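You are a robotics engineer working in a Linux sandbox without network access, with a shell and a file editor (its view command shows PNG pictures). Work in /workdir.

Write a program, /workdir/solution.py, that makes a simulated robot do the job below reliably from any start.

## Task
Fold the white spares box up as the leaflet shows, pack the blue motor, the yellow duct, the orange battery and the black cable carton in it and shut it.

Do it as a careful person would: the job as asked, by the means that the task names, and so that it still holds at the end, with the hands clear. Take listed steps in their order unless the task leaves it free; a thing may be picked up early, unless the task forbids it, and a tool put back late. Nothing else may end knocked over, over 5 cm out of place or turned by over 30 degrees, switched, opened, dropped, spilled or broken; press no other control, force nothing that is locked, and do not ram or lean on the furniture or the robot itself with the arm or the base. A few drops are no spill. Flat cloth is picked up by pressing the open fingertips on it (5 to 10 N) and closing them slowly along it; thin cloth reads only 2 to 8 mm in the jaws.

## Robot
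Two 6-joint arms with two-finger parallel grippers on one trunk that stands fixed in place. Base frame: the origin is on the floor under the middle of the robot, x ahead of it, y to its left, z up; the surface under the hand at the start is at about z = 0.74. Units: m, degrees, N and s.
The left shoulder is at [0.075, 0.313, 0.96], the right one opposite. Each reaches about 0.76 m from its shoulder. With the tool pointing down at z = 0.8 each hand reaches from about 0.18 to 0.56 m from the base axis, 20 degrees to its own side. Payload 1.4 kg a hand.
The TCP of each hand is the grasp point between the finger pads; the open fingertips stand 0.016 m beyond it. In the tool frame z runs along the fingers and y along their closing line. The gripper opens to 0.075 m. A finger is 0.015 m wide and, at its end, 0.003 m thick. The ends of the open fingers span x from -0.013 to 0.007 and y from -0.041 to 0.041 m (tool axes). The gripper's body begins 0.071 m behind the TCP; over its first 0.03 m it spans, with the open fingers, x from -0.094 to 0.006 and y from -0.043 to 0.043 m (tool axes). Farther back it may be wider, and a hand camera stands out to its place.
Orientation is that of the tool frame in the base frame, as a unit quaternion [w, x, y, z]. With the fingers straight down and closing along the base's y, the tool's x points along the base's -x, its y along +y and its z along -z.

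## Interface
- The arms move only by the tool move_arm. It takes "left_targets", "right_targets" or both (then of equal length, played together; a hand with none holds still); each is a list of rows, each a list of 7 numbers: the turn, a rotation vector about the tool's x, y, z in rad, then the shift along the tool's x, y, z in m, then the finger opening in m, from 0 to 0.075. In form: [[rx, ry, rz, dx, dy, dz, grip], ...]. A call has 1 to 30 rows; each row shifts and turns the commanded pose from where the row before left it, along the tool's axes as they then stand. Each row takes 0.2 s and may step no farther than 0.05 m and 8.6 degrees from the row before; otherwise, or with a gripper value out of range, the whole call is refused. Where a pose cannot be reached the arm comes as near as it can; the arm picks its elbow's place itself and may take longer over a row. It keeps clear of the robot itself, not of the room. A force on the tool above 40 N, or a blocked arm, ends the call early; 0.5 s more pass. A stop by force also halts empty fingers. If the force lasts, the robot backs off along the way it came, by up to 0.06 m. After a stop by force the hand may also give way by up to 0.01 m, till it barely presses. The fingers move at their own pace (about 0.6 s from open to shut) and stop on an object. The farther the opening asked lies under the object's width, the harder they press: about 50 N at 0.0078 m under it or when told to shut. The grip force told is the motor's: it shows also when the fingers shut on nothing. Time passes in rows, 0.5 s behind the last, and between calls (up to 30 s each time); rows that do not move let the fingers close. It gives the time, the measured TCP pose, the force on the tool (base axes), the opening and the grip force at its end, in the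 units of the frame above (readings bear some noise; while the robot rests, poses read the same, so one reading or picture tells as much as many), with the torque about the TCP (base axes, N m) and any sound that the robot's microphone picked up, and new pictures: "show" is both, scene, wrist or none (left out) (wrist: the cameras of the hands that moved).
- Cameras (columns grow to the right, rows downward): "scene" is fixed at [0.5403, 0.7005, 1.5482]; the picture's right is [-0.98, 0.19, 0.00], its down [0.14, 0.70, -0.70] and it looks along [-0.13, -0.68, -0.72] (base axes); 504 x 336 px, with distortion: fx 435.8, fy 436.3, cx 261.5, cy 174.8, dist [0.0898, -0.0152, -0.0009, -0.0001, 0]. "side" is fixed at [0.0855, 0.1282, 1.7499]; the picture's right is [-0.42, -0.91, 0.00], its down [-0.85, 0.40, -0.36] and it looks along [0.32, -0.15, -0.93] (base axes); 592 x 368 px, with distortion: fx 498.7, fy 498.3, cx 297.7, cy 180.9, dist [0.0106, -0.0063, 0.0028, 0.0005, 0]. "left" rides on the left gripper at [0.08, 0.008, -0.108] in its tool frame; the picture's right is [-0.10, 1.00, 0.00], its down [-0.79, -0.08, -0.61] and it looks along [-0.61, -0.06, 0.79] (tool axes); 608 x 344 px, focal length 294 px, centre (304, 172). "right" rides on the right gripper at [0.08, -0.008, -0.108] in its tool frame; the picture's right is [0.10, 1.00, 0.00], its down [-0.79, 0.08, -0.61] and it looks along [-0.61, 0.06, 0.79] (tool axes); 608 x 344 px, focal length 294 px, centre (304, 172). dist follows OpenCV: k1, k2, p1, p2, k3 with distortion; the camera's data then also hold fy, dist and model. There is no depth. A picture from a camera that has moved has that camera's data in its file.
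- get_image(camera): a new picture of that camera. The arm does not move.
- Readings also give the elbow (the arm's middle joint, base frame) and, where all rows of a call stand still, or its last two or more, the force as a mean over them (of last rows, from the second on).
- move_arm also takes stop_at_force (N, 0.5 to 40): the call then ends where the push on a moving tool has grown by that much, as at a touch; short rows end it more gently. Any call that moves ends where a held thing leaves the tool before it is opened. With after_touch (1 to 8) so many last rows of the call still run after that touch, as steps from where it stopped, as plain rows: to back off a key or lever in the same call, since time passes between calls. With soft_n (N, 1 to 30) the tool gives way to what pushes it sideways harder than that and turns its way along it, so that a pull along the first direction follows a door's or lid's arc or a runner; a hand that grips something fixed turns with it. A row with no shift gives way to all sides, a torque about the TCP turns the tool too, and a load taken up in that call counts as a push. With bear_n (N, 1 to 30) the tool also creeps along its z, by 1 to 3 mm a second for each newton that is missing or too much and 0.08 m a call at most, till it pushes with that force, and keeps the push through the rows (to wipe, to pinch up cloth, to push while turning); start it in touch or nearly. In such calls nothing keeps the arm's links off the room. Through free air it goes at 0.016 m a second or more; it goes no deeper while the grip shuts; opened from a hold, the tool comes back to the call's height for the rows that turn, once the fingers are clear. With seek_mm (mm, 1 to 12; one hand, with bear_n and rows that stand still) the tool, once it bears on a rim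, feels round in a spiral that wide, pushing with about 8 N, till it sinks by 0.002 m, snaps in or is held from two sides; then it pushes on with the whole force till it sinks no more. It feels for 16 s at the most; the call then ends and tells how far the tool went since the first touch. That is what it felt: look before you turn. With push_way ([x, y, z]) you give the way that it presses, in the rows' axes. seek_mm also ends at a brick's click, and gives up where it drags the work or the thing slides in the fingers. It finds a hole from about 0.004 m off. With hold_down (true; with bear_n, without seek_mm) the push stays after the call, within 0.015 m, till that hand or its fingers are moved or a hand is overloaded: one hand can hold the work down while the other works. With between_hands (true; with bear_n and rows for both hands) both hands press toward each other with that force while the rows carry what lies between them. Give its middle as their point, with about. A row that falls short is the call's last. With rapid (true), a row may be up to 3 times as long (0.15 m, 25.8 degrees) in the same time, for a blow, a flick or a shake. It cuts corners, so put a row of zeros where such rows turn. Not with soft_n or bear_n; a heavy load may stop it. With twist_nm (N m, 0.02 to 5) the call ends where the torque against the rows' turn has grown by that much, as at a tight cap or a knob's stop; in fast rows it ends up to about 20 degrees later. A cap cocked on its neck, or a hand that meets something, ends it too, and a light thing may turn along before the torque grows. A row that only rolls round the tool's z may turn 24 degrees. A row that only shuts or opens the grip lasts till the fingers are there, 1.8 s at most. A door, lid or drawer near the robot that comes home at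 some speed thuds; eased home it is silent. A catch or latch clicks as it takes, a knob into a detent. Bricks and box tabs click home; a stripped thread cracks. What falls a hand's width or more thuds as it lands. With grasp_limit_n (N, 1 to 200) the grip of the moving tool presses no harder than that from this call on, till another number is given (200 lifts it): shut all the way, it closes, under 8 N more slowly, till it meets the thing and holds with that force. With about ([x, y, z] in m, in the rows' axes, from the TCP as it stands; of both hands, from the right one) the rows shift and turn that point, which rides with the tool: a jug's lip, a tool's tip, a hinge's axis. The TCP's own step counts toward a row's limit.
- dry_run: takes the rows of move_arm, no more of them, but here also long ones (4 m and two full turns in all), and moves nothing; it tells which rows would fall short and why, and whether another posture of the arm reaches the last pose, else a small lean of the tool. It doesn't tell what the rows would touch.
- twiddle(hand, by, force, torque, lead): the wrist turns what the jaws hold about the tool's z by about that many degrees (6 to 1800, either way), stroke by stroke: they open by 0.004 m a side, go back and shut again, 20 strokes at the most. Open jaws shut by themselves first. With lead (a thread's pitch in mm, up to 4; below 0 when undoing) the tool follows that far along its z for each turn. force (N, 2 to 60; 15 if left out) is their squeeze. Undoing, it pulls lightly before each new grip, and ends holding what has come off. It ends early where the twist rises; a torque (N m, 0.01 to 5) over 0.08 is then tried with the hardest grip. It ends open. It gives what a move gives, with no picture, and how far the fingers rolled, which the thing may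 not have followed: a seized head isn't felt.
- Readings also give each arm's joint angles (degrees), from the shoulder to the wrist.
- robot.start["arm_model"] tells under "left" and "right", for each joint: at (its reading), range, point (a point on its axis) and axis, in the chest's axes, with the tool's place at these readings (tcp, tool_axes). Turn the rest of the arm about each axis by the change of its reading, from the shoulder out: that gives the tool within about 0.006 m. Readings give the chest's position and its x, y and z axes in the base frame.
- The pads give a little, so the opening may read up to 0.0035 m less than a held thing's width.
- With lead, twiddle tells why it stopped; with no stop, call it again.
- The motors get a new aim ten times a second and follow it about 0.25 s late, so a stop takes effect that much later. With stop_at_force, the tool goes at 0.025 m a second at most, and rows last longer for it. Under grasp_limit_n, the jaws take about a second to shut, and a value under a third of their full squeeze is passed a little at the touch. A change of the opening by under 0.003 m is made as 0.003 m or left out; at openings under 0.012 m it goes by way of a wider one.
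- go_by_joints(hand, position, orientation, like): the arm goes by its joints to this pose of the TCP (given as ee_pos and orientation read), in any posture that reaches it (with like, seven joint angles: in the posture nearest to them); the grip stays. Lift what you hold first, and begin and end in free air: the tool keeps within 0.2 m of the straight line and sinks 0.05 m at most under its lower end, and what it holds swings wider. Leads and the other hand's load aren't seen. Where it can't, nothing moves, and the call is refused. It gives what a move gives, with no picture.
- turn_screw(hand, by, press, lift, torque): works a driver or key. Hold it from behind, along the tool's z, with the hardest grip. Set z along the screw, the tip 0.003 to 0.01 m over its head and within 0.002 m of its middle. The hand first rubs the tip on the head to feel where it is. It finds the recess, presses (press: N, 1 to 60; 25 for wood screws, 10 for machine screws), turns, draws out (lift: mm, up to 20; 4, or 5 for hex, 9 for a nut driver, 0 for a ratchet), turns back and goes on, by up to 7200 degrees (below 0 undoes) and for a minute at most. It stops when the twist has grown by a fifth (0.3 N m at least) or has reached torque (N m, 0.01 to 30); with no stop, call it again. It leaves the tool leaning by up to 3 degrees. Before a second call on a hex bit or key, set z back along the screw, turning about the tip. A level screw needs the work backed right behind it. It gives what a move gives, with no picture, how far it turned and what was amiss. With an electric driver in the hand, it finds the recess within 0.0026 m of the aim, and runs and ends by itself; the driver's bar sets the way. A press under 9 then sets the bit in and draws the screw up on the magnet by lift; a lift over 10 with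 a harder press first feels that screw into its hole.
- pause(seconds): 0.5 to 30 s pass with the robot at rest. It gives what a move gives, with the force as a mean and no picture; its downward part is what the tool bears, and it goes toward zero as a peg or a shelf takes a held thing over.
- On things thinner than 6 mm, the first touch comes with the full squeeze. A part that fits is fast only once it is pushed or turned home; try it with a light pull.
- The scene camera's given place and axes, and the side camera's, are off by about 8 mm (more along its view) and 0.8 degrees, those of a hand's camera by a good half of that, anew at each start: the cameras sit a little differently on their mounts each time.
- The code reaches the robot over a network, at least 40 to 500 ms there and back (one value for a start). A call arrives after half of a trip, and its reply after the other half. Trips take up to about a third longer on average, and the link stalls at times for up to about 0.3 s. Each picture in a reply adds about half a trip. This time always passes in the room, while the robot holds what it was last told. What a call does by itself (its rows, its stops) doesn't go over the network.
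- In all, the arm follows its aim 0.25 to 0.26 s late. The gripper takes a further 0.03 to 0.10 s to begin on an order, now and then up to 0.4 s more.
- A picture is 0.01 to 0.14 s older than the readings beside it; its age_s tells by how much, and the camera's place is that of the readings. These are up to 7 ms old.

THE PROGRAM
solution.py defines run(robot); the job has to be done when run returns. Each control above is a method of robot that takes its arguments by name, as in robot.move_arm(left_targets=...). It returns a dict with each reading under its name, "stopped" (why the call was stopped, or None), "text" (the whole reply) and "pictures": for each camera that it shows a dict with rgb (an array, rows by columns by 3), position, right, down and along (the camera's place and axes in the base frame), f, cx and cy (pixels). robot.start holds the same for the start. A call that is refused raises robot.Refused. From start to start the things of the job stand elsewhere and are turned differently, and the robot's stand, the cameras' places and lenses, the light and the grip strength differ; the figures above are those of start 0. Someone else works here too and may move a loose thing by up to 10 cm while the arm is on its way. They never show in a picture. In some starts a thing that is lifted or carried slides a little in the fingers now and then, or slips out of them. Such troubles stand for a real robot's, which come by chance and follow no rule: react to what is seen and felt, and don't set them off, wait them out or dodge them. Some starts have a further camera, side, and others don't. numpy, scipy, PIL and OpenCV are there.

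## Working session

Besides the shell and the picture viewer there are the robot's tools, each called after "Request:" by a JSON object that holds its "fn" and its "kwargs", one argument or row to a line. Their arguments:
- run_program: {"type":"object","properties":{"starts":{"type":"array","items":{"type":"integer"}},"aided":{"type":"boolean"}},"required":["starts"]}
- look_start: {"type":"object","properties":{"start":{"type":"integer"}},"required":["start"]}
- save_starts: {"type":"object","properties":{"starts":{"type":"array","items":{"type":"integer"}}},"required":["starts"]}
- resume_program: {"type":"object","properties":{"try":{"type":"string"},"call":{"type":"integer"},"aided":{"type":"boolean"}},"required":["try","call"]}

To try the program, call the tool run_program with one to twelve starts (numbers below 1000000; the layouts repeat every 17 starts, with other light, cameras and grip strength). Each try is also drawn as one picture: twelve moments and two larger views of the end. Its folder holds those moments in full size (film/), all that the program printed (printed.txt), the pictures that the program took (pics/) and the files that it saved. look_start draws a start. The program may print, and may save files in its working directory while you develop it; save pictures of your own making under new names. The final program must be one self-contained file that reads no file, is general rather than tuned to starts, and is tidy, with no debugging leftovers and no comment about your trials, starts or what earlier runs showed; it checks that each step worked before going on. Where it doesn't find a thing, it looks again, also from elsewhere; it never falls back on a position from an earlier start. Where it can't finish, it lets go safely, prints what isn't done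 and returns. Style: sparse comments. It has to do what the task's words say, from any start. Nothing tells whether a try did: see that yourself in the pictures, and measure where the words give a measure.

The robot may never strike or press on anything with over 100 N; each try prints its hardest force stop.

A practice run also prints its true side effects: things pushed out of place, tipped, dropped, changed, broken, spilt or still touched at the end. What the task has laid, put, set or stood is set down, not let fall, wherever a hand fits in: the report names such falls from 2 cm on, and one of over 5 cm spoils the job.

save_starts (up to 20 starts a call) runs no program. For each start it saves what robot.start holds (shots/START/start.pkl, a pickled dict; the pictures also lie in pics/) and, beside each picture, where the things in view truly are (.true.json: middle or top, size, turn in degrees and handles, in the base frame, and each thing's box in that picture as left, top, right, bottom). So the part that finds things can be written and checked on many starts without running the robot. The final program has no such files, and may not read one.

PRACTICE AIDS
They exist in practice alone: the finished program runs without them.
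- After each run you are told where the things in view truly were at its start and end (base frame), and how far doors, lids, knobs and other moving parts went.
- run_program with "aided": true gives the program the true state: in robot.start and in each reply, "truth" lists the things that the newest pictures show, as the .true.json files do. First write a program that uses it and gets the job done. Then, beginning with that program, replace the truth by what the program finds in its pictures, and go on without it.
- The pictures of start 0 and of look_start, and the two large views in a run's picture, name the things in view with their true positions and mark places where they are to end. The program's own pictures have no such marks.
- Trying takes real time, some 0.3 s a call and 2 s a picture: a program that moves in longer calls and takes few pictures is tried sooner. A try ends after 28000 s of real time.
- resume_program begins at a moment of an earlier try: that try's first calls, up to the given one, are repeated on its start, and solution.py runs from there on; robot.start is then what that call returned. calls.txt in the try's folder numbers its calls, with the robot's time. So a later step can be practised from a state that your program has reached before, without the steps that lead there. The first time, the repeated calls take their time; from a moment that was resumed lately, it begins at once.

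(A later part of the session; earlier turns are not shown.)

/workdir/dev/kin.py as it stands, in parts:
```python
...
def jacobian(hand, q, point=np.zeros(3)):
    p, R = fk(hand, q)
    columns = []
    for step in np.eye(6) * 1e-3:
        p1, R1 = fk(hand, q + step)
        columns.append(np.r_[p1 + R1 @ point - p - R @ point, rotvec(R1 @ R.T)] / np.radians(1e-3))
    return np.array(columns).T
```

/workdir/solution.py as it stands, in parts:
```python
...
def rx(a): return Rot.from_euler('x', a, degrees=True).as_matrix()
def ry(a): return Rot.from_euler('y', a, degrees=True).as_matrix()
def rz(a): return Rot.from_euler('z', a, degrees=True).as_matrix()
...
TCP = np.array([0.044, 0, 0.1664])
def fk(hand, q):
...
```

Request:
{"fn": "run_program", "kwargs": {
  "starts": [13],
  "aided": true
}}

```text
start 13: the program ran to its end; ended at 92 s after 39 calls; force stops 0; side effects: none; picture: runs/011_start13/film.png
truly, at the start (base frame, m): white spares box middle [0.365, 0.034, 0.741], turned -98.0 degrees; blue motor middle [0.445, 0.357, 0.754], turned -2.0 degrees; white spares box inside top [0.367, 0.034, 0.743], turned -98.0 degrees; yellow duct middle [0.388, 0.245, 0.753], turned -75.0 degrees; orange battery middle [0.396, -0.182, 0.75], turned -99.0 degrees; black cable carton middle [0.605, -0.148, 0.749], turned 174.0 degrees; white spares box right side middle [0.347, -0.087, 0.741], turned to 0.0 degrees (shut 90.0, open 0.0); white spares box right front ear middle [0.267, -0.075, 0.741], turned to -0.0 degrees (shut 90.0, open 0.0); white spares box left front ear middle [0.302, 0.166, 0.741], turned to -0.0 degrees (shut 90.0, open 0.0); white spares box left side middle [0.383, 0.155, 0.741], turned to 0.0 degrees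 (shut 90.0, open 0.0); white spares box right back ear middle [0.426, -0.098, 0.741], turned to 0.0 degrees (shut 90.0, open 0.0); white spares box front wall middle [0.286, 0.045, 0.741], turned to -0.0 degrees (shut 90.0, open 0.0); white spares box left back ear middle [0.461, 0.143, 0.741], turned to 0.0 degrees (shut 90.0, open 0.0); white spares box wall top middle [0.263, 0.049, 0.741], turned to -0.0 degrees (shut 90.0, open 0.0); white spares box inner wall middle [0.239, 0.052, 0.741], turned to -0.0 degrees (shut 90.0, open 0.0); white spares box back wall middle [0.444, 0.022, 0.741], turned to -0.0 degrees (shut 90.0, open 0.0)
truly, at the end (base frame, m): white spares box middle [0.365, 0.033, 0.741], turned -99.0 degrees; blue motor middle [0.445, 0.357, 0.754], turned -2.0 degrees; white spares box inside top [0.366, 0.033, 0.743], turned -99.0 degrees; yellow duct middle [0.388, 0.245, 0.753], turned -75.0 degrees; orange battery middle [0.396, -0.182, 0.75], turned -99.0 degrees; black cable carton middle [0.605, -0.148, 0.749], turned 174.0 degrees; white spares box left side middle [0.383, 0.154, 0.745], turned to 8.4 degrees (shut 90.0, open 0.0); white spares box left front ear middle [0.302, 0.166, 0.745], turned to 0.2 degrees (shut 90.0, open 0.0); white spares box left back ear middle [0.461, 0.142, 0.745], turned to 0.5 degrees (shut 90.0, open 0.0); white spares box front wall middle [0.286, 0.045, 0.742], turned to 0.3 degrees (shut 90.0, open 0.0); white spares box back wall middle [0.444, 0.021, 0.742], turned to 0.0 degrees (shut 90.0, open 0.0); white spares box wall top middle [0.262, 0.049, 0.742], turned to -0.0 degrees (shut 90.0, open 0.0); white spares box right side middle [0.347, -0.088, 0.742], turned to 0.5 degrees (shut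 90.0, open 0.0); white spares box left lid wing middle [0.536, 0.121, 0.742], turned to 1.5 degrees (shut 90.0, open 0.0); white spares box inner wall middle [0.239, 0.052, 0.742], turned to -0.0 degrees (shut 90.0, open 0.0); white spares box right front ear middle [0.266, -0.075, 0.742], turned to 0.3 degrees (shut 90.0, open 0.0)
truly, parts that move: white spares box right side turns from 90 (shut) to 0 (open) degrees: 0 at the start, 0 to 4.8 on the way, 0.5 at the end; white spares box right front ear turns from 90 (shut) to 0 (open) degrees: -0 at the start, -0.3 to 0.3 on the way, 0.3 at the end; white spares box left front ear turns from 90 (shut) to 0 (open) degrees: -0 at the start, -0 to 0.2 on the way, 0.2 at the end; white spares box left side turns from 90 (shut) to 0 (open) degrees: 0 at the start, 0 to 34.1 on the way, 8.4 at the end; white spares box right back ear turns from 90 (shut) to 0 (open) degrees: 0 at the start, 0 to 0 on the way, -0 at the end; white spares box front wall turns from 90 (shut) to 0 (open) degrees: -0 at the start, -0 to 2.1 on the way, 0.3 at the end; white spares box left back ear turns from 90 (shut) to 0 (open) degrees: 0 at the start, 0 to 0.5 on the way, 0.5 at the end; white spares box wall top turns from 90 (shut) to 0 (open) degrees: -0 at the start, -0 to -0 on the way, -0 at the end
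[-115.1    0.8    4.1] [-0.2  1.4  8.6] [365 34 741 y-98 t0] 
[-114.9    0.7    3.7] [-1.9  2.9 13. ] [365 34 742 y-98 t0] 
[-115.     0.8    3.2] [-3.9  2.9 19.3] [365 34 742 y-98 t0] 
[-115.     0.7    2.8] [-3.6  2.9 22.7] [365 34 742 y-98 t0] 
[139.6  -4.8  -1.1] [-3.7 -4.9  3.2] [-2.9  1.9 21.4] [365 34 742 y-98 t0] 
1 [139.3  -4.7  -0.3] [-0.2 -4.1 -2.4] [-3.   2.7 21.5] [365 34 742 y-98 t0] 
2 [139.5  -4.5   4.2] [ 0.5 -3.4 -1.6] [-3.1  3.1 22.2] [365 34 744 y-98 t1] LS=1
3 [139.2  -4.6   7.3] [-0.1 -3.9 -1.9] [-2.9  2.6 22. ] [365 34 745 y-98 t2] LS=2
4 [139.2  -4.3  11. ] [-0.8 -4.1 -2.3] [-3.   2.9 22.2] [365 34 746 y-98 t3] LS=3
6 [138.9  -4.3  19.5] [ 0.6 -3.9 -2.5] [-2.9  2.4 21.8] [365 34 750 y-98 t5] LS=4 BW=1 LW=1
8 [137.8  -4.4  27.3] [-3.2 -5.2 -0.8] [-1.8  3.1 22. ] [365 34 753 y-98 t6] LS=6 RS=1 BW=2 LW=1
10 [137.3  -4.3  35.2] [ 2.4 -3.3 -3.4] [-2.4  3.3 21.3] [365 35 756 y-98 t8] LS=8 RS=1 BW=2 LW=1
13 [135.   -4.3  46.2] [ 0.7 -3.9 -2.4] [-2.2  3.  21.4] [365 36 760 y-98 t11] LS=11 RS=2 FW=1 BW=3 LW=2
16 [133.2  -4.2  57.3] [-1.1 -4.6 -1.6] [-2.8  2.8 21.5] [365 37 765 y-98 t13] LS=13 RS=2 FW=1 BW=3 LW=2
20 [128.9  -4.3  71.6] [ 1.8 -4.1 -1.5] [-2.5  2.8 21. ] [366 38 770 y-98 t17] LS=16 RS=3 FW=1 BW=4 LW=2
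25 [122.5  -4.4  89.6] [ 0.1 -4.4 -0.7] [-2.5  2.  21.7] [366 41 778 y-99 t21] LS=21 RS=3 FW=2 BW=5 LW=3
30 [114.7  -4.3 107.7] [-3.3 -6.2 -0.7] [-3.2  1.9 21.1] [366 44 785 y-99 t26] LS=25 RS=4 FW=2 BW=6 LW=4
35 [105.3  -4.4 125.1] [-6.3 -9.   0. ] [-2.4  2.6 22.1] [367 48 793 y-99 t30] LS=30 RS=4 FW=2 BW=8 LW=5
40 [ 95.   -4.4 140.7] [ 0.3 -6.1  0.8] [-2.4  2.7 21.9] [367 52 799 y-99 t34] LS=34 RS=5 FW=2 BW=9 LW=6
45 [ 61.2  -3.3 153.1] [-3.5 -3.4 -1.7] [-2.4  1.1 21.8] [365 33 747 y-99 t3] LS=3 LW=2
50 [ 43.    2.9 166.7] [-4.4 -4.5 -2. ] [-2.9  1.8 21.3] [365 33 747 y-99 t3] LS=3 LW=2
[365 33 747 y-99 t3] LS=3 LW=2
50 [ 66.7   0.  195.3] [-1.3 -0.2 -2.1] [-1.8  2.  21.8] [365 33 747 y-99 t3] LS=3 LW=2
[365 33 747 y-99 t3] LS=3 LW=2
[365 33 747 y-99 t3] LS=3 LW=2
[365 33 747 y-99 t3] LS=3 LW=2
[365 33 741 y-99 t0] LS=8 LW=2
[365 33 741 y-99 t0] LS=8 LW=2
[365 33 741 y-99 t0] LS=8 LW=2
[365 33 741 y-99 t0] LS=8 LW=2
```

```bash
cd /workdir && cat > dev/stiff.py <<'EOF'
import sys; sys.path.insert(0,'dev')
from kin import *
import pickle
np.set_printoptions(precision=2,suppress=True,linewidth=200)
for f in sys.argv[1:]:
  LOG=pickle.load(open(f,'rb'))
  for h in ('left','right'):
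    D=[];T=[]
    for l in LOG:
        q,aim,F,M,gap=l[h]
        J=jacobian(h,q);T.append(J.T@np.r_[F,M]);D.append(np.radians(q-aim))
    D=np.array(D);T=np.array(T)
    for j in range(6):
        A=np.c_[D[:,j],np.ones(len(D))];c=np.linalg.lstsq(A,T[:,j],rcond=None)[0]
        print(h,j,c,'res %.3f'%np.std(A@c-T[:,j]),'range deg',np.degrees([D[:,j].min(),D[:,j].max()]))
print(LOG[10]['text'])
EOF
python3 dev/stiff.py runs/011_start13/log.pkl
```

```text
left 0 [-61.35  -0.58] res 0.179 range deg [-0.44 -0.18]
left 1 [71.08  0.11] res 0.494 range deg [-5.48  0.88]
left 2 [56.81 -0.14] res 0.256 range deg [-2.13  0.99]
left 3 [13.68  0.27] res 0.255 range deg [-0.7   6.77]
left 4 [-15.08   0.08] res 0.086 range deg [-0.19  0.41]
left 5 [-0.06 -0.07] res 0.034 range deg [-0.57  0.2 ]
right 0 [55.16 -0.07] res 0.276 range deg [-1.19  0.38]
right 1 [11.05  0.31] res 0.544 range deg [-1.12  1.41]
right 2 [66.6  -0.08] res 0.563 range deg [-0.53  1.58]
right 3 [14.67 -0.  ] res 0.669 range deg [-0.61  3.98]
right 4 [15.96 -0.07] res 0.121 range deg [-0.02  2.88]
right 5 [12.21 -0.02] res 0.071 range deg [-1.57  0.65]
time: 13.1
left_ee_pos: [0.3799, 0.1513, 0.7574]
left_orientation: [-0.015, 0.082, 0.997, 0.005]
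left_force: [-3.6, 1.9, 21.1]
left_torque: [-0.04, -0.09, 0.02]
left_finger_gap: 0.0
left_finger_force: 40.9
left_joint angles: [23.2, 43.9, 0.0, 97.5, 40.4, 90.0, 13.8]
left_elbow: [0.247, 0.22, 1.1498]
right_ee_pos: [0.3495, -0.0858, 0.7742]
right_orientation: [-0.024, 0.073, 0.994, 0.077]
right_force: [-2.3, -1.7, 0.8]
right_torque: [0.02, -0.04, -0.06]
right_finger_gap: 0.075
right_finger_force: 0.1
right_joint angles: [28.2, 38.5, 0.0, 103.8, 35.3, 81.1, 36.9]
right_elbow: [0.2221, -0.213, 1.1671]
right joints allow a turn about the tool's z of: [80.0, -160.0]
chest position: [-0.0, 0.0001, 0.9601]
chest axes: [[1.0, 0.0, 0.0003], [0.0, 1.0, 0.0001], [-0.0003, -0.0001, 1.0]]
```

```bash
cd /workdir && cat > /tmp/a.py <<'EOF'
import sys; sys.path.insert(0,'dev')
from kin import *
import pickle
np.set_printoptions(precision=2,suppress=True,linewidth=200)
LOG=pickle.load(open('runs/011_start13/log.pkl','rb'))
for h,rg in (('left',list(range(0,10))+[35,36]),('right',range(8,30))):
  for i in rg:
    q,aim,F,M,gap=LOG[i][h];J=jacobian(h,q)
    print(h,i,q-aim,J.T@np.r_[F,M],F,M)
EOF
python3 /tmp/a.py
```

```text
left 0 [-0.26 -0.95  0.04  0.04  0.23  0.2 ] [-0.02 -0.45 -0.78 -0.39  0.04 -0.02] [ 1.9 -0.7  0.4] [0.05, 0.06, -0.04]
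left 1 [-0.27 -0.95  0.99 -0.32 -0.19 -0.3 ] [-0.06  0.77  1.49  0.89  0.03 -0.03] [-3.4  1.7 -0.1] [-0.01, -0.01, 0.02]
left 2 [-0.25 -0.82  0.65 -0.06  0.26 -0.28] [-0.08  0.36  1.16  0.81  0.1  -0.04] [-3.   1.6  0.8] [0.04, -0.06, 0.01]
left 3 [-0.23 -2.17 -0.77  1.59  0.26 -0.26] [-0.42 -2.76 -1.06  0.54  0.13 -0.06] [-0.2  1.4  8.6] [0.0, -0.05, 0.0]
left 4 [-0.2  -3.53 -0.95  3.13  0.26 -0.22] [-0.64 -3.79 -0.88  1.26  0.18 -0.11] [-1.9  2.9 13. ] [-0.02, -0.05, 0.0]
left 5 [-0.22 -4.9  -1.07  4.62  0.26 -0.24] [-0.36 -5.54 -1.13  1.98 -0.03 -0.09] [-3.9  2.9 19.3] [-0.04, -0.07, 0.01]
left 6 [-0.19 -5.46 -1.8   6.43  0.33 -0.22] [-0.39 -6.75 -1.75  2.1  -0.02 -0.11] [-3.6  2.9 22.7] [-0.03, -0.1, 0.0]
left 7 [-0.19 -5.48 -1.77  6.41  0.33 -0.21] [-0.31 -6.77 -2.06  1.88 -0.08 -0.04] [-2.7  2.1 22.3] [0.0, -0.03, 0.04]
left 8 [-0.19 -5.46 -1.8   6.43  0.33 -0.22] [-0.35 -6.43 -1.75  1.94 -0.05 -0.06] [-3.2  2.5 21.5] [-0.03, -0.07, 0.03]
left 9 [-0.19 -5.46 -1.8   6.43  0.33 -0.22] [-0.37 -6.59 -1.95  1.85 -0.02 -0.07] [-2.8  2.4 21.7] [-0.01, -0.09, 0.02]
left 35 [-0.44  0.88  0.76 -0.57  0.1  -0.55] [-0.36  0.43  0.45  0.12  0.2  -0.09] [-0.3  1.4 -1. ] [-0.02, -0.03, -0.03]
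left 36 [-0.34  0.86  0.64 -0.64  0.18 -0.57] [-0.1   0.51  0.26 -0.12  0.07 -0.07] [ 0.12  0.42 -1.64] [-0.04, -0.04, -0.05]
right 8 [-0.18  0.57  0.91  0.07  0.25  0.26] [ 0.05  0.98  0.85  0.21  0.14 -0.01] [-1.1 -0.5 -2.3] [-0.02, -0.03, -0.04]
right 9 [-0.15 -0.64  1.07 -0.61 -0.02  0.38] [ 0.37  0.74  1.66  1.02 -0.09 -0.06] [-4.  -1.6  0.2] [-0.01, 0.0, -0.03]
right 10 [ 0.13 -0.66  0.87 -0.53  0.38  0.18] [-0.06  0.21  0.93  0.64  0.02 -0.03] [-2.3 -1.7  0.8] [0.02, -0.04, -0.06]
right 11 [-0.11 -0.68 -0.12  0.03  0.27 -0.23] [-0.06 -0.66 -0.92 -0.4   0.   -0.01] [1.8 0.9 1. ] [-0.06, 0.02, 0.07]
right 12 [-0.82 -0.99  0.73  3.47  2.62 -1.22] [-0.5   0.12  1.8   1.55  0.39 -0.28] [-3.7 -4.9  3.2] [-0.18, -0.02, 0.06]
right 13 [-0.83  1.41  1.11  2.23  2.6  -1.11] [-1.04  1.28  1.29  0.46  0.63 -0.28] [-0.2 -4.1 -2.4] [0.03, 0.02, 0.09]
right 14 [-0.88  1.31  1.09  2.35  2.6  -1.16] [-1.01  0.8   0.78  0.25  0.6  -0.23] [ 0.5 -3.4 -1.6] [-0.01, -0.01, 0.08]
right 15 [-0.87  1.24  1.4   1.95  2.57 -1.14] [-0.99  1.04  1.11  0.41  0.61 -0.28] [-0.1 -3.9 -1.9] [0.02, -0.01, 0.1]
right 16 [-0.91  1.41  1.14  2.21  2.59 -1.19] [-0.97  1.3   1.45  0.56  0.69 -0.21] [-0.8 -4.1 -2.3] [-0.06, -0.06, 0.02]
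right 17 [-0.91  1.14  1.35  2.17  2.64 -1.19] [-1.18  1.11  0.98  0.24  0.8  -0.24] [ 0.6 -3.9 -2.5] [-0.07, -0.07, 0.07]
right 18 [-0.93  1.19  1.23  2.34  2.56 -1.2 ] [-0.66  1.17  2.14  1.22  0.51 -0.35] [-3.2 -5.2 -0.8] [0.0, -0.04, 0.1]
right 19 [-0.98  0.96  1.51  2.21  2.6  -1.26] [-1.42  1.1   0.47 -0.21  0.85 -0.21] [ 2.4 -3.3 -3.4] [-0.02, -0.03, 0.07]
right 20 [-0.98  1.34  0.97  2.79  2.54 -1.27] [-1.23  1.03  0.94  0.23  0.7  -0.22] [ 0.7 -3.9 -2.4] [0.02, -0.01, 0.05]
right 21 [-1.1   1.18  1.24  2.7   2.49 -1.39] [-1.    1.    1.46  0.71  0.63 -0.28] [-1.1 -4.6 -1.6] [0.0, -0.03, 0.07]
right 22 [-1.09  1.3   1.14  2.93  2.52 -1.39] [-1.54  0.63  0.54  0.12  0.84 -0.24] [ 1.8 -4.1 -1.5] [-0.05, -0.01, 0.07]
right 23 [-1.17  1.04  1.47  2.89  2.4  -1.47] [-1.21  0.53  0.92  0.55  0.65 -0.27] [ 0.1 -4.4 -0.7] [-0.02, 0.02, 0.08]
right 24 [-1.15  0.15  1.34  3.35  2.54 -1.57] [-0.93  0.83  2.05  1.46  0.6  -0.33] [-3.3 -6.2 -0.7] [-0.03, 0.0, 0.04]
right 25 [-1.03 -0.95  1.36  3.65  2.88 -1.33] [-0.95  0.73  2.91  2.41  0.66 -0.47] [-6.3 -9.   0. ] [-0.01, -0.05, 0.04]
right 26 [-1.19 -1.01  1.39  3.98  2.66 -1.38] [-1.8  -0.03  0.8   0.9   0.82 -0.32] [ 0.3 -6.1  0.8] [-0.06, 0.05, 0.07]
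right 27 [-0.14 -1.12  1.58  0.35  0.84 -0.36] [ 0.11  0.94  1.64  1.16  0.23 -0.24] [-3.5 -3.4 -1.7] [-0.09, -0.01, 0.07]
right 28 [-0.44 -0.92  0.96 -0.58  0.6  -0.57] [ 0.05  0.94  1.78  1.37  0.24 -0.29] [-4.4 -4.5 -2. ] [0.02, -0.09, 0.04]
right 29 [-0.41 -0.9   0.89 -0.53  0.6  -0.54] [ 0.14  0.62  1.31  1.07  0.12 -0.2 ] [-3.48 -3.22 -1.21] [0.0, -0.04, 0.03]
```

```bash
cd /workdir && cat > dev/stiff.py <<'EOF'
import sys; sys.path.insert(0,'dev')
from kin import *
import pickle
np.set_printoptions(precision=2,suppress=True,linewidth=200)
LOG=sum([pickle.load(open(f,'rb')) for f in sys.argv[1:]],[])
for h in ('left','right'):
    A=[];b=[]
    for l in LOG:
        q,aim,F,M,gap=l[h]
        J=jacobian(h,q)[:3];A.append(np.linalg.pinv(J.T)*np.radians(q-aim));b.append(F)
    A=np.vstack(A);b=np.concatenate(b)
    A=np.r_[A[:,:3].T,[A[:,3:].sum(1)]].T
    c=np.linalg.lstsq(A,b,rcond=None)[0];print(h,c,(A@c-b).reshape(-1,3).std(0),(A@c-b).reshape(-1,3).mean(0))
EOF
python3 dev/stiff.py runs/011_start13/log.pkl
```

```text
left [ 56.73  52.42 134.37  42.12] [0.58 0.59 0.91] [-0.19  0.06 -0.05]
right [76.13 37.42 98.16  1.49] [1.75 0.95 1.07] [-0.28  0.01  0.08]
```

```bash
cd /workdir && mkdir -p src old && mv dev/t[1-6].py dev/geo*.py old/ && cat > src/a_kin.py <<'EOF'
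"""Folds the spares box, packs it and shuts it. Lengths are in mm, angles in degrees, forces in N."""
from collections import namedtuple

import cv2
import numpy as np
from scipy.ndimage import map_coordinates
from scipy.optimize import least_squares
from scipy.spatial.transform import Rotation

X, Y, Z = np.eye(3)
TABLE = 740.0


class Trouble(Exception):
    pass


# ---- frames ----

def frame(R=None, p=(0, 0, 0)):
    T = np.eye(4)
    T[:3, 3] = p
    if R is not None:
        T[:3, :3] = R
    return T


def shift(*p):
    return frame(p=np.ravel(p))


def turn(axis, angle, about=(0, 0, 0)):
    x, y, z = np.asarray(axis, float) * np.radians(angle)
    a = np.sqrt(x * x + y * y + z * z) + 1e-12
    K = np.array([[0, -z, y], [z, 0, -x], [-y, x, 0]]) / a
    R = np.eye(3) + np.sin(a) * K + (1 - np.cos(a)) * K @ K
    return frame(R, about - R @ about)


def inv(T):
    return frame(T[:3, :3].T, -T[:3, :3].T @ T[:3, 3])


def at(T, points):
    return np.asarray(points, float) @ T[:3, :3].T + T[:3, 3]


def spin(T):
    return Rotation.from_matrix(T[:3, :3]).as_rotvec(degrees=True)


def nudge(v):
    return shift(v[:3]) @ turn(v[3:6], 1)


def blend(A, B, t):
    return frame((A @ turn(spin(inv(A) @ B), t))[:3, :3], A[:3, 3] + t * (B[:3, 3] - A[:3, 3]))


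def unit(v):
    return np.asarray(v, float) / (np.linalg.norm(v) + 1e-12)


def heading(v):
    return np.degrees(np.arctan2(v[1], v[0]))


def wrap(angle, period=360):
    return (angle + period / 2) % period - period / 2


def cos(angle):
    return np.cos(np.radians(angle))


def sin(angle):
    return np.sin(np.radians(angle))


def tool(p, yaw=0, lean=0, roll=0):
    """A tool pose; with all angles 0 the fingers point down and close along y."""
    return shift(p) @ turn(Z, yaw) @ turn(X, roll) @ turn(Y, 180 - lean)


# ---- the arms ----

LIMITS = np.array([[-148, 173], [-88, 118], [18, 175], [-88, 88], [2, 178], [-118, 118.]])
STIFFNESS = np.radians([80e3, 80e3, 80e3, 10e3, 10e3, 10e3])
STICK = np.array([0.3, 0.85, 0.62, 0.42, 0.42, 0.4])
SHOULDER = np.array([60., -300, 960])
UPPER, FORE, FORE_BEND = 264, np.hypot(60, 245), heading([245, 60])
WRIST_TO_TCP = np.array([44, 0, 166.4])
TCP_TO_TIP = np.array([-3., 0, 16])
JOINTS = [(SHOULDER, Z), ((20, 0, 0), Y), ((0, 0, UPPER), Y), ((-60, 0, 245), Y), ((0, 0, 74), X), ((0, 0, 0), Z)]
ZERO = np.array([0, 0, 0, 0, 90, 0])


def links(side, q):
    """The frames of the six joints and of the TCP; side is 1 for the left arm and -1 for the right."""
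    frames = [np.eye(4)]
    for (offset, axis), angle in zip(JOINTS, q - ZERO):
        frames.append(frames[-1] @ shift(offset) @ turn(axis, angle))
    frames.append(frames[-1] @ shift(WRIST_TO_TCP))
    mirror = np.diag([1., -side, 1, 1])
    return [mirror @ T @ mirror for T in frames[1:]]


def solve(side, T):
    """Joint angles for a pose of the TCP; out of reach, the elbow is straight."""
    mirror = np.diag([1., -side, 1, 1])
    T = mirror @ T @ mirror
    w = at(T, -WRIST_TO_TCP) - SHOULDER
    M = turn(Z, -heading(w)) @ T
    pitch = heading([M[2, 2], M[0, 2]]) % 360
    out, up = np.hypot(w[0], w[1]) - 20 - 74 * sin(pitch), w[2] - 74 * cos(pitch)
    bend = np.degrees(np.arccos(np.clip((out ** 2 + up ** 2 - UPPER ** 2 - FORE ** 2) / (2 * UPPER * FORE), -1, 1)))
    lift = heading([up, out]) - heading([UPPER + FORE * cos(bend), FORE * sin(bend)])
    return np.array([heading(w), lift, bend + FORE_BEND, pitch - lift - bend - FORE_BEND,
                     np.degrees(np.arccos(np.clip(M[1, 2], -1, 1))), heading([M[1, 1], M[1, 0]])])


def margin(q):
    return min((q - LIMITS[:, 0]).min(), (LIMITS[:, 1] - q).min())


def jacobian(side, q):
    frames = links(side, q)
    tip = at(frames[-1], TCP_TO_TIP)
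    axes = np.array([T[:3, :3] @ (axis * [-side, 1, -side]) for T, (_, axis) in zip(frames, JOINTS)])
    arms = tip - np.array([T[:3, 3] for T in frames[:6]])
    return np.c_[np.cross(axes, arms), axes].T

EOF
cat > src/b_rig.py <<'EOF'

Way = namedtuple('Way', 'pose grip force torque', defaults=(None, np.zeros(3), np.zeros(3)))


class Hand:
    """One arm. Its poses are those of the point between the fingertips, as it truly lies."""

    def __init__(self, name, reading):
        self.name = name
        self.side = 1 if name == 'left' else -1
        self.fix = np.zeros(15)  # joint offsets, shift of the arm's base, error of the camera's mount
        self.read(reading)
        self.rest()

    def read(self, reading):
        w, *xyz = reading[self.name + '_orientation']
        R = Rotation.from_quat([*xyz, w]).as_matrix()
        self.q = solve(self.side, frame(R, 1000 * np.array(reading[self.name + '_ee_pos'])))
        self.gap = 1000 * reading[self.name + '_finger_gap']
        self.force = np.array(reading[self.name + '_force'])

    def rest(self):
        self.aim = self.q.copy()
        self.goal = Way(self.pose(), getattr(self, 'goal', Way(None, min(self.gap, 75))).grip)

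    def pose(self, q=None, fix=None):
        fix = self.fix if fix is None else fix
        return shift(fix[6:9]) @ links(self.side, (self.q if q is None else q) + fix[:6])[-1] @ shift(TCP_TO_TIP)

    def joints(self, pose):
        return solve(self.side, shift(-self.fix[6:9]) @ pose @ shift(-TCP_TO_TIP)) - self.fix[:6]

    def bias(self, way, q):
        """How far the soft joints' aims must lie off q to press as the way asks."""
        return jacobian(self.side, q).T @ np.r_[way.force, way.torque] / STIFFNESS

    def push(self):
        """The force that the fingertips put on the world, from how far the joints have given way."""
        J = jacobian(self.side, self.q)[:3].T / (STIFFNESS * STICK)[:, None]
        return np.linalg.lstsq(J, (self.aim - self.q) / STICK, rcond=None)[0]

    def lead(self, ways):
        """Joint aims that run ahead of the ways by what the joints' friction holds back."""
        last = self.joints(self.goal.pose)
        ahead = np.clip(self.aim - last - self.bias(self.goal, last), -1.5 * STICK, 1.5 * STICK)
        aims = []
        for way in ways:
            q = self.joints(way.pose)
            if margin(q) < 0.2:
                raise Trouble(f'the {self.name} hand cannot reach {way.pose[:3, 3].round()} {q.round()}')
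            ahead += np.clip(np.abs(q - last) / 0.25, 0, 1) * (np.sign(q - last) * STICK - ahead)
            aims.append(q + ahead + self.bias(way, q))
            last = q
        return aims

    def trimmed(self):
        """The joint aim that should take out the present error in free air."""
        error = self.joints(self.goal.pose) - self.q
        sign = np.sign(error)
        ahead = sign * np.clip(sign * (self.aim - self.q), 0.8 * STICK, 2.5 * STICK)
        return np.where(np.abs(error) > 0.08, self.q + error + ahead, self.aim)

    def rows(self, aims, grips):
        rows = []
        for aim, grip in zip(aims, grips):
            aim = np.clip(aim, LIMITS[:, 0] + 0.1, LIMITS[:, 1] - 0.1)
            step = inv(links(self.side, self.aim)[-1]) @ links(self.side, aim)[-1]
            rows.append([*np.radians(spin(step)), *step[:3, 3] / 1000, np.clip(grip, 0, 75) / 1000])
            self.aim = aim
        return np.array(rows).tolist()


class Rig:
    def __init__(self, robot):
        self.robot = robot
        self.left, self.right = self.hands = [Hand(name, robot.start) for name in ('left', 'right')]

    def take(self, reply):
        for hand in self.hands:
            hand.read(reply)
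        self.reply = reply
        debug(self)
        return reply

    def send(self, aims, grips, **options):
        for i in range(0, len(next(iter(aims.values()))), 30):
            rows = {h.name + '_targets': h.rows(aims[h][i:i + 30], grips[h][i:i + 30]) for h in aims}
            if self.take(self.robot.move_arm(**rows, **{'show': 'none', **options}))['stopped']:
                for hand in aims:
                    hand.rest()
                return False
        return True

    def move(self, paths, speed=120, **options):
        """Plays ways for one hand or, in step, for both."""
        ways = {h: [h.goal] for h in paths}
        for step in zip(*paths.values()):
            ends = {h: w if isinstance(w, Way) else Way(w) for h, w in zip(paths, step)}
            count = 1
            for h, b in ends.items():
                a = ways[h][-1]
                b = ends[h] = b._replace(grip=a.grip if b.grip is None else b.grip)
                gone = inv(a.pose) @ b.pose
                count = max(count, np.linalg.norm(gone[:3, 3]) / (0.2 * speed), abs(b.grip - a.grip) / max(0.2 * speed, 12),
                            np.linalg.norm(spin(gone)) / min(6, 0.12 * speed), np.linalg.norm(b.force - a.force) / 4)
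            count = int(np.ceil(count - 0.05))
            for h, b in ends.items():
                a = ways[h][-1]
                ways[h] += [Way(blend(a.pose, b.pose, t), *(u + t * (v - u) for u, v in zip(a[1:], b[1:])))
                            for t in np.arange(1, count + 1) / count]
        done = self.send({h: h.lead(w[1:]) for h, w in ways.items()},
                         {h: [way.grip for way in w[1:]] for h, w in ways.items()}, **options)
        if done:
            for h in paths:
                h.goal = ways[h][-1]
        return done

    def settle(self, *hands, within=1.0):
        for _ in range(4):
            off = [h for h in hands if np.linalg.norm((h.pose() - h.goal.pose)[:3, 3]) > within]
            if not off:
                return
            self.send({h: [h.trimmed()] for h in off}, {h: [h.goal.grip] for h in off})

EOF
cat > src/c_box.py <<'EOF'

# ---- the box: x runs along the front wall, y toward the lid, z up from the table ----

CARD = 3.0
Panel = namedtuple('Panel', 'parent hinge out outline')


def whole(half):
    return half + [(-x, y) for x, y in half[::-1]]


def sided(name, parent, hinge, out, outline):
    return {word + name: Panel(parent.format(word), (s * hinge[0], hinge[1]), (s * out[0], out[1]),
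                               [(s * x, y) for x, y in outline][::s]) for word, s in (('left ', -1), ('right ', 1))}


PANELS = {
    'base': Panel(None, (0, 0), (0, 0), whole([(101.5, -59.2), (101.5, 59.1)])),
    **sided('side', 'base', (101.5, 0), (1, 0), [(101.5, -56), (143, -56), (143, 56), (101.5, 56)]),
    **sided('front ear', '{}side', (122, -56), (0, -1), [(104.5, -56), (104.5, -109), (131, -109), (141, -90), (141, -56)]),
    **sided('back ear', '{}side', (122, 56), (0, 1), [(141, 56), (141, 83), (130.5, 103), (105, 103), (105, 56)]),
    'front wall': Panel('base', (0, -59.2), (0, -1), whole([(103, -100.1), (103, -59.2)])),
    'wall top': Panel('front wall', (0, -100.1), (0, -1), whole([(98, -106.9), (98.5, -100.1)])),
    'inner wall': Panel('wall top', (0, -106.9), (0, -1),
                        whole([(38.5, -146), (40.5, -149.5), (71, -149.5), (73, -146), (96, -146), (98, -106.9)])),
    'back wall': Panel('base', (0, 59.1), (0, 1), whole([(102, 59.1), (102, 100.2)])),
    'lid': Panel('back wall', (0, 100.2), (0, 1), whole([(97, 100.2), (97, 208.3)])),
    **sided('wing', 'lid', (97, 154), (1, 0), [(97, 106.5), (103, 108), (110, 112.5), (119.5, 123), (130, 142), (130, 188), (97, 202)]),
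    'flap': Panel('lid', (0, 208.3), (0, 1), whole([(91.5, 208.3), (80, 240.5)])),
}


class Box:
    def __init__(self, pose, angles=()):
        self.pose = pose
        self.angles = {name: 0.0 for name in PANELS} | dict(angles)

    def bent(self, angles):
        return Box(self.pose, self.angles | angles)

    def sheet(self, name):
        """Takes points of the flat blank to where that panel now has them."""
        panel = PANELS[name]
        if panel.parent is None:
            return self.pose
        return self.sheet(panel.parent) @ turn(np.cross([*panel.out, 0], Z), self.angles[name], [*panel.hinge, CARD / 2])

    def crease(self, name):
        """A panel's frame in the middle of its crease: x along the crease, y out along the panel, z to its inner face."""
        panel = PANELS[name]
        out = np.array([*panel.out, 0])
        return self.sheet(name) @ frame(np.c_[np.cross(out, Z), out, Z], [*panel.hinge, CARD / 2])

EOF
cat > dev/dbg.py <<'EOF'

import pickle, os, sys
np.set_printoptions(precision=1, suppress=True, linewidth=200)
PARTS = ['left side', 'right side', 'left front ear', 'right front ear', 'left back ear', 'right back ear', 'front wall', 'wall top', 'inner wall', 'back wall', 'lid', 'left lid wing', 'right lid wing', 'lid flap']
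SHORT = dict(zip(PARTS, 'LS RS LF RF LB RB FW WT IW BW LID LW RW FL'.split()))
MINE = {p: p.replace('lid wing', 'wing').replace('lid flap', 'flap') for p in PARTS}
LOG = []; TRUTH = {}
def note(reply):
    for t in reply.get('truth') or []: TRUTH[t['name']] = t
def debug(rig):
    r = rig.reply; note(r)
    for line in r['text'].splitlines():
        if any(w in line for w in ('sound', 'heard', 'reach', 'clear', 'click', 'thud')): print('  !', line[:200])
    if r['stopped']: print('  ! stopped', r['stopped'][:150])
    LOG.append({h.name: (h.q, h.aim.copy(), h.force, h.gap) for h in rig.hands} | {'truth': r.get('truth')})
def angles():
    return {MINE[p]: TRUTH['white spares box ' + p]['now'] for p in PARTS if 'white spares box ' + p in TRUTH}
def true_box():
    b = TRUTH['white spares box']
    return Box(shift(b['centre'][0] * 1000, b['centre'][1] * 1000, TABLE) @ turn(Z, b['yaw']), angles())
def brief():
    b = TRUTH.get('white spares box')
    if not b: return ''
    return f"[{b['centre'][0]*1000:.0f} {b['centre'][1]*1000:.0f} {b['centre'][2]*1000:.0f} y{b['yaw']:.0f} t{b['tilt']}] " + ' '.join('%s=%.1f' % (SHORT[p], TRUTH['white spares box ' + p]['now']) for p in PARTS if abs(TRUTH.get('white spares box ' + p, {'now': 0})['now']) > 0.7)
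def run(robot):
    note(robot.start)
    try:
        main(robot)
    finally:
        pickle.dump(LOG, open('log.pkl', 'wb'))
def harness(robot):
    rig = Rig(robot); L, R = rig.left, rig.right
    L.fix[:9] = [-0.6, -0.1, 0.3, -1.8, 0, 0.8, -7.9, -3.6, 3.1]
    R.fix[:9] = [0.6, 0.4, 0, -4.1, 1, 0.4, -15.2, -3.3, 3.0]
    for h in rig.hands: h.rest()
    return rig, L, R
def mark(rig, name):
    pickle.dump(([(h.fix, h.aim, h.goal._asdict()) for h in rig.hands], TRUTH), open(name + '.pkl', 'wb'))
    print('MARK', name, 'time', rig.reply['time'], 'calls', len(LOG))
def restore(rig, path):
    hands, truth = pickle.load(open('/workdir/runs/' + path + '.pkl', 'rb'))
    TRUTH.update(truth); note(rig.robot.start)
    for h, (fix, aim, goal) in zip(rig.hands, hands): h.fix, h.aim, h.goal = fix, aim, Way(**goal)
EOF
cat > mk.sh <<'EOF'
#!/bin/bash
cat src/a_kin.py src/b_rig.py src/c_box.py dev/dbg.py "$@" > solution.py
EOF
cat > dev/e1.py <<'EOF'
def main(robot):
    rig,L,R=harness(robot)
    box=true_box();B=box.pose
    loc=lambda h,pt=(0,0,0):at(inv(true_box().pose)@h.pose(),pt)
    def press(h,x,y,f=22,**k):
        T=lambda z:B@tool((x,y,z),90,**k)
        rig.move({h:[Way(T(60),0),T(8)]});rig.move({h:[T(2),Way(T(3),0,-f*Z)]},60);print('press',loc(h),h.push(),h.force)
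    def lift(h):
        rig.move({h:[Way(h.goal.pose),shift(0,0,60)@h.goal.pose]})
    press(L,-116,0)
    pad=np.array([0,-37.5,0])
    def edge(a,d,n,t,roll):
        C=box.bent({'left side':-a}).crease('left side');C=B@turn(Y,-a,(-101.5,0,1.5))
        T=B@tool(at(inv(B)@C,(143+d,0,-0.5)),90,0,roll)@shift(-pad);F=C[:3,:3]@[-n,0,t]
        return Way(T,75,F,np.cross(T[:3,:3]@pad,F))
    w=edge(0,7,0,0,10);rig.move({R:[Way(shift(0,0,40)@w.pose,75),shift(0,0,8)@w.pose]});rig.settle(R)
    rig.move({R:[edge(0,7,0,-3,10),edge(0,0,1.5,-3,10),edge(0,0,4,-1,10)]},30);print(loc(R,pad),R.push(),brief())
    for a in (2,10,20,30,40,45,30,10):
        rig.move({R:[edge(a,0,4,0.8,10-a*0.5)]},50);print(a,loc(R,pad),R.push(),brief())
    rig.move({R:[edge(6,0,1,0,10),edge(6,10,0,0,10),shift(0,0,60)@edge(6,20,0,0,10).pose]},50);lift(L);print(brief())
    mark(rig,'a')
    box=true_box();B=box.pose
    rig.move({L:[Way(B@tool((-150,0,70),90,0,-30),75)]})
    press(R,40,0,25,roll=15)
    pad=np.array([0,37.5,0])
    def under(a,r,z,f,roll):
        C=box.bent({'left side':a}).crease('left side')
        T=B@tool(at(inv(B)@C,(0,r,z)),90,0,roll)@shift(-pad);F=C[:3,2]*f
        return Way(T,75,F,np.cross(T[:3,:3]@pad,F))
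    w=under(0,50,0.5,0,-35);rig.move({L:[shift(0,0,8)@w.pose]});rig.settle(L)
    rig.move({L:[under(0,50,0,-2,-35),under(0,34,0,-2,-35)]},30);print(loc(L,pad),L.push(),brief())
    for a in (15,25,35,45,55,65,75):
        rig.move({L:[under(a,33,-1.5,min(a/25,1)*4.5,-35)]},30);print(a,loc(L,pad),L.push(),brief())
    rig.move({L:[under(50,33,-1.5,0,-35),under(30,36,-1.5,0,-35)]},30);print(loc(L,pad),L.push(),brief())
    rig.move({L:[under(40,60,-1.5,0,-35)]},60);lift(R);rig.move({R:[B@tool((200,0,120),90)]});print(brief())
    mark(rig,'b')
    def pinch(a,r,g,f=0,m=0):
        C=box.bent({'left side':a}).crease('left side')
        return Way(B@tool(at(inv(B)@C,(0,r,0)),90,0,a-90),g,-f*Z,m*C[:3,0])
    for to,wait in ((90,0),(90,20),(105,0),(120,0),(135,0),(150,0),(90,0),(60,0),(115,0),(115,0)):
        box=true_box();B=box.pose;a=box.angles['left side']
        rig.move({L:[pinch(a,55,30),pinch(a,18,30)]},80);rig.settle(L)
        rig.move({L:[pinch(a,18,0),pinch(a,18,0)]},60);g=L.gap
        s=np.sign(to-a)
        rig.move({L:[pinch(b,18,0,4,180*np.clip((b-a)/25,-1,1)) for b in np.linspace(a,to,9)]},60);print(to,'gap %.1f'%g,loc(L),L.push(),brief())
        if wait: rig.take(robot.pause(seconds=wait))
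        b=to-s*min(22,abs(to-a))
        rig.move({L:[pinch(b,18,0,2),pinch(b,18,30),pinch(b,55,30)]},60);print('   ->',brief())
EOF
./mk.sh dev/e1.py; cat > /tmp/a.py <<'EOF'
import sys;sys.path.insert(0,'/workdir');sys.path.insert(0,'/workdir/dev')
import solution as s, kin, numpy as np
q=np.array([20,40,100,35,70,30.])
for n,side in (('left',1),('right',-1)):
    T=s.links(side,q)[-1];p,R=kin.fk(n,q);print(T[:3,3]-p*1000,abs(T[:3,:3]-R).max(),s.solve(side,T))
    J=kin.jacobian(n,q,np.array([-.003,0,.016]));J[:3]*=1000;print(abs(J-s.jacobian(side,q)).max())
print(s.tool((0,0,0),10,20,30)[:3,:3]-kin.rz(10)@kin.rx(30)@kin.ry(-20)@kin.DOWN)
EOF
python3 /tmp/a.py
```

```text
[-0.  0.  0.] 8.976153154094391e-13 [ 20.  40. 100.  35.  70.  30.]
0.003400683460682785
[-0. -0.  0.] 8.976153154094391e-13 [ 20.  40. 100.  35.  70.  30.]
0.003400683460682785
[[ 0.  0. -0.]
 [-0.  0. -0.]
 [ 0. -0.  0.]]
```

Request:
{"fn": "run_program", "kwargs": {
  "starts": [13],
  "aided": true
}}

```text
start 13: the program crashed; ended at 18 s after 12 calls; force stops 0; side effects: kit box left side is still touched; picture: runs/012_start13/film.png
truly, at the start (base frame, m): white spares box middle [0.365, 0.034, 0.741], turned -98.0 degrees; blue motor middle [0.445, 0.357, 0.754], turned -2.0 degrees; white spares box inside top [0.367, 0.034, 0.743], turned -98.0 degrees; yellow duct middle [0.388, 0.245, 0.753], turned -75.0 degrees; orange battery middle [0.396, -0.182, 0.75], turned -99.0 degrees; black cable carton middle [0.605, -0.148, 0.749], turned 174.0 degrees; white spares box right side middle [0.347, -0.087, 0.741], turned to 0.0 degrees (shut 90.0, open 0.0); white spares box right front ear middle [0.267, -0.075, 0.741], turned to -0.0 degrees (shut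 90.0, open 0.0); white spares box left front ear middle [0.302, 0.166, 0.741], turned to -0.0 degrees (shut 90.0, open 0.0); white spares box left side middle [0.383, 0.155, 0.741], turned to 0.0 degrees (shut 90.0, open 0.0); white spares box right back ear middle [0.426, -0.098, 0.741], turned to 0.0 degrees (shut 90.0, open 0.0); white spares box front wall middle [0.286, 0.045, 0.741], turned to -0.0 degrees (shut 90.0, open 0.0); white spares box left back ear middle [0.461, 0.143, 0.741], turned to 0.0 degrees (shut 90.0, open 0.0); white spares box wall top middle [0.263, 0.049, 0.741], turned to -0.0 degrees (shut 90.0, open 0.0); white spares box inner wall middle [0.239, 0.052, 0.741], turned to -0.0 degrees (shut 90.0, open 0.0); white spares box back wall middle [0.444, 0.022, 0.741], turned to -0.0 degrees (shut 90.0, open 0.0)
truly, at the end (base frame, m): white spares box middle [0.365, 0.034, 0.742], turned -98.0 degrees; blue motor middle [0.445, 0.357, 0.754], turned -2.0 degrees; white spares box inside top [0.367, 0.034, 0.743], turned -98.0 degrees; yellow duct middle [0.388, 0.245, 0.753], turned -75.0 degrees; orange battery middle [0.396, -0.182, 0.75], turned -99.0 degrees; black cable carton middle [0.605, -0.148, 0.749], turned 174.0 degrees; white spares box left side middle [0.383, 0.155, 0.741], turned to -0.0 degrees (shut 90.0, open 0.0); white spares box left front ear middle [0.302, 0.166, 0.742], turned to 0.2 degrees (shut 90.0, open 0.0); white spares box left back ear middle [0.461, 0.143, 0.742], turned to 0.2 degrees (shut 90.0, open 0.0); white spares box front wall middle [0.286, 0.045, 0.742], turned to 0.3 degrees (shut 90.0, open 0.0); white spares box back wall middle [0.444, 0.022, 0.742], turned to 0.0 degrees (shut 90.0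, open 0.0); white spares box right side middle [0.347, -0.087, 0.742], turned to 1.2 degrees (shut 90.0, open 0.0); white spares box wall top middle [0.263, 0.049, 0.742], turned to -0.0 degrees (shut 90.0, open 0.0); white spares box left lid wing middle [0.536, 0.122, 0.742], turned to 1.1 degrees (shut 90.0, open 0.0); white spares box right back ear middle [0.426, -0.098, 0.742], turned to -0.0 degrees (shut 90.0, open 0.0); white spares box inner wall middle [0.239, 0.052, 0.742], turned to -0.0 degrees (shut 90.0, open 0.0)
truly, parts that move: white spares box right side turns from 90 (shut) to 0 (open) degrees: 0 at the start, 0 to 1.2 on the way, 1.2 at the end; white spares box right front ear turns from 90 (shut) to 0 (open) degrees: -0 at the start, -0.1 to -0 on the way, -0.1 at the end; white spares box left front ear turns from 90 (shut) to 0 (open) degrees: -0 at the start, -0 to 0.2 on the way, 0.2 at the end; white spares box left side turns from 90 (shut) to 0 (open) degrees: 0 at the start, -0.1 to 1.5 on the way, -0 at the end; white spares box right back ear turns from 90 (shut) to 0 (open) degrees: 0 at the start, 0 to 0 on the way, -0 at the end; white spares box front wall turns from 90 (shut) to 0 (open) degrees: -0 at the start, -0 to 0.3 on the way, 0.3 at the end; white spares box left back ear turns from 90 (shut) to 0 (open) degrees: 0 at the start, 0 to 0.2 on the way, 0.2 at the end; white spares box wall top turns from 90 (shut) to 0 (open) degrees: -0 at the start, -0 to -0 on the way, -0 at the end
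press [-117.9   -3.6    2.6] [ -0.4  -0.4 -22.8] [-0.9  1.1 21.7]
[139.5   1.1   0.7] [ 0.   3.7 -1.5] [365 34 742 y-98 t0] 
2 [139.1   1.4   7.6] [0.6 3.  1.4] [365 34 744 y-98 t2] LS=1.5
10 [114.4   8.7  46.7] [-0.1  0.2  2.7] [365 34 742 y-98 t0] RS=1.2 LW=1.1
20 [101.9   4.5  81.7] [-0.2 -0.4 -0.1] [365 34 742 y-98 t0] RS=1.2 LW=1.1
30 [ 85.1   4.8 117.3] [-0.3 -0.  -1.1] [365 34 742 y-98 t0] RS=1.2 LW=1.1
Traceback (most recent call last):
  File "solution.py", line 337, in run
    main(robot)
    ~~~~^^^^^^^
  File "solution.py", line 371, in main
    rig.move({R:[edge(a,0,4,0.8,10-a*0.5)]},50);print(a,loc(R,pad),R.push(),brief())
    ~~~~~~~~^^^^^^^^^^^^^^^^^^^^^^^^^^^^^^^^^^^
  File "solution.py", line 243, in move
    done = self.send({h: h.lead(w[1:]) for h, w in ways.items()},
                         ~~~~~~^^^^^^^
  File "solution.py", line 182, in lead
    raise Trouble(f'the {self.name} hand cannot reach {way.pose[:3, 3].round()} {q.round()}')
<run_path>.Trouble: the right hand cannot reach [357. -22. 883.] [40. 50. 51. 88. 95. 48.]
```

```bash
cd /workdir && python3 - <<'EOF'
s=open('dev/e1.py').read()
s=s.replace("rig.move({R:[edge(0,7,0,-3,10),edge(0,0,1.5,-3,10),edge(0,0,4,-1,10)]},30)","rig.move({R:[edge(0,7,0,-7,10)]},30);print(loc(R,pad));rig.move({R:[edge(0,0,3,-5,10),edge(0,-3,6,-4,10),edge(0,-3,5,0,10)]},30)")
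s=s.replace("for a in (2,10,20,30,40,45,30,10):","for a in (2,10,20,30,38,10):").replace("edge(a,0,4,0.8,10-a*0.5)","edge(a,-3,5,0.8,10-a*0.2)")
open('dev/e1.py','w').write(s)
EOF
./mk.sh dev/e1.py
```

```text
(no output)
```

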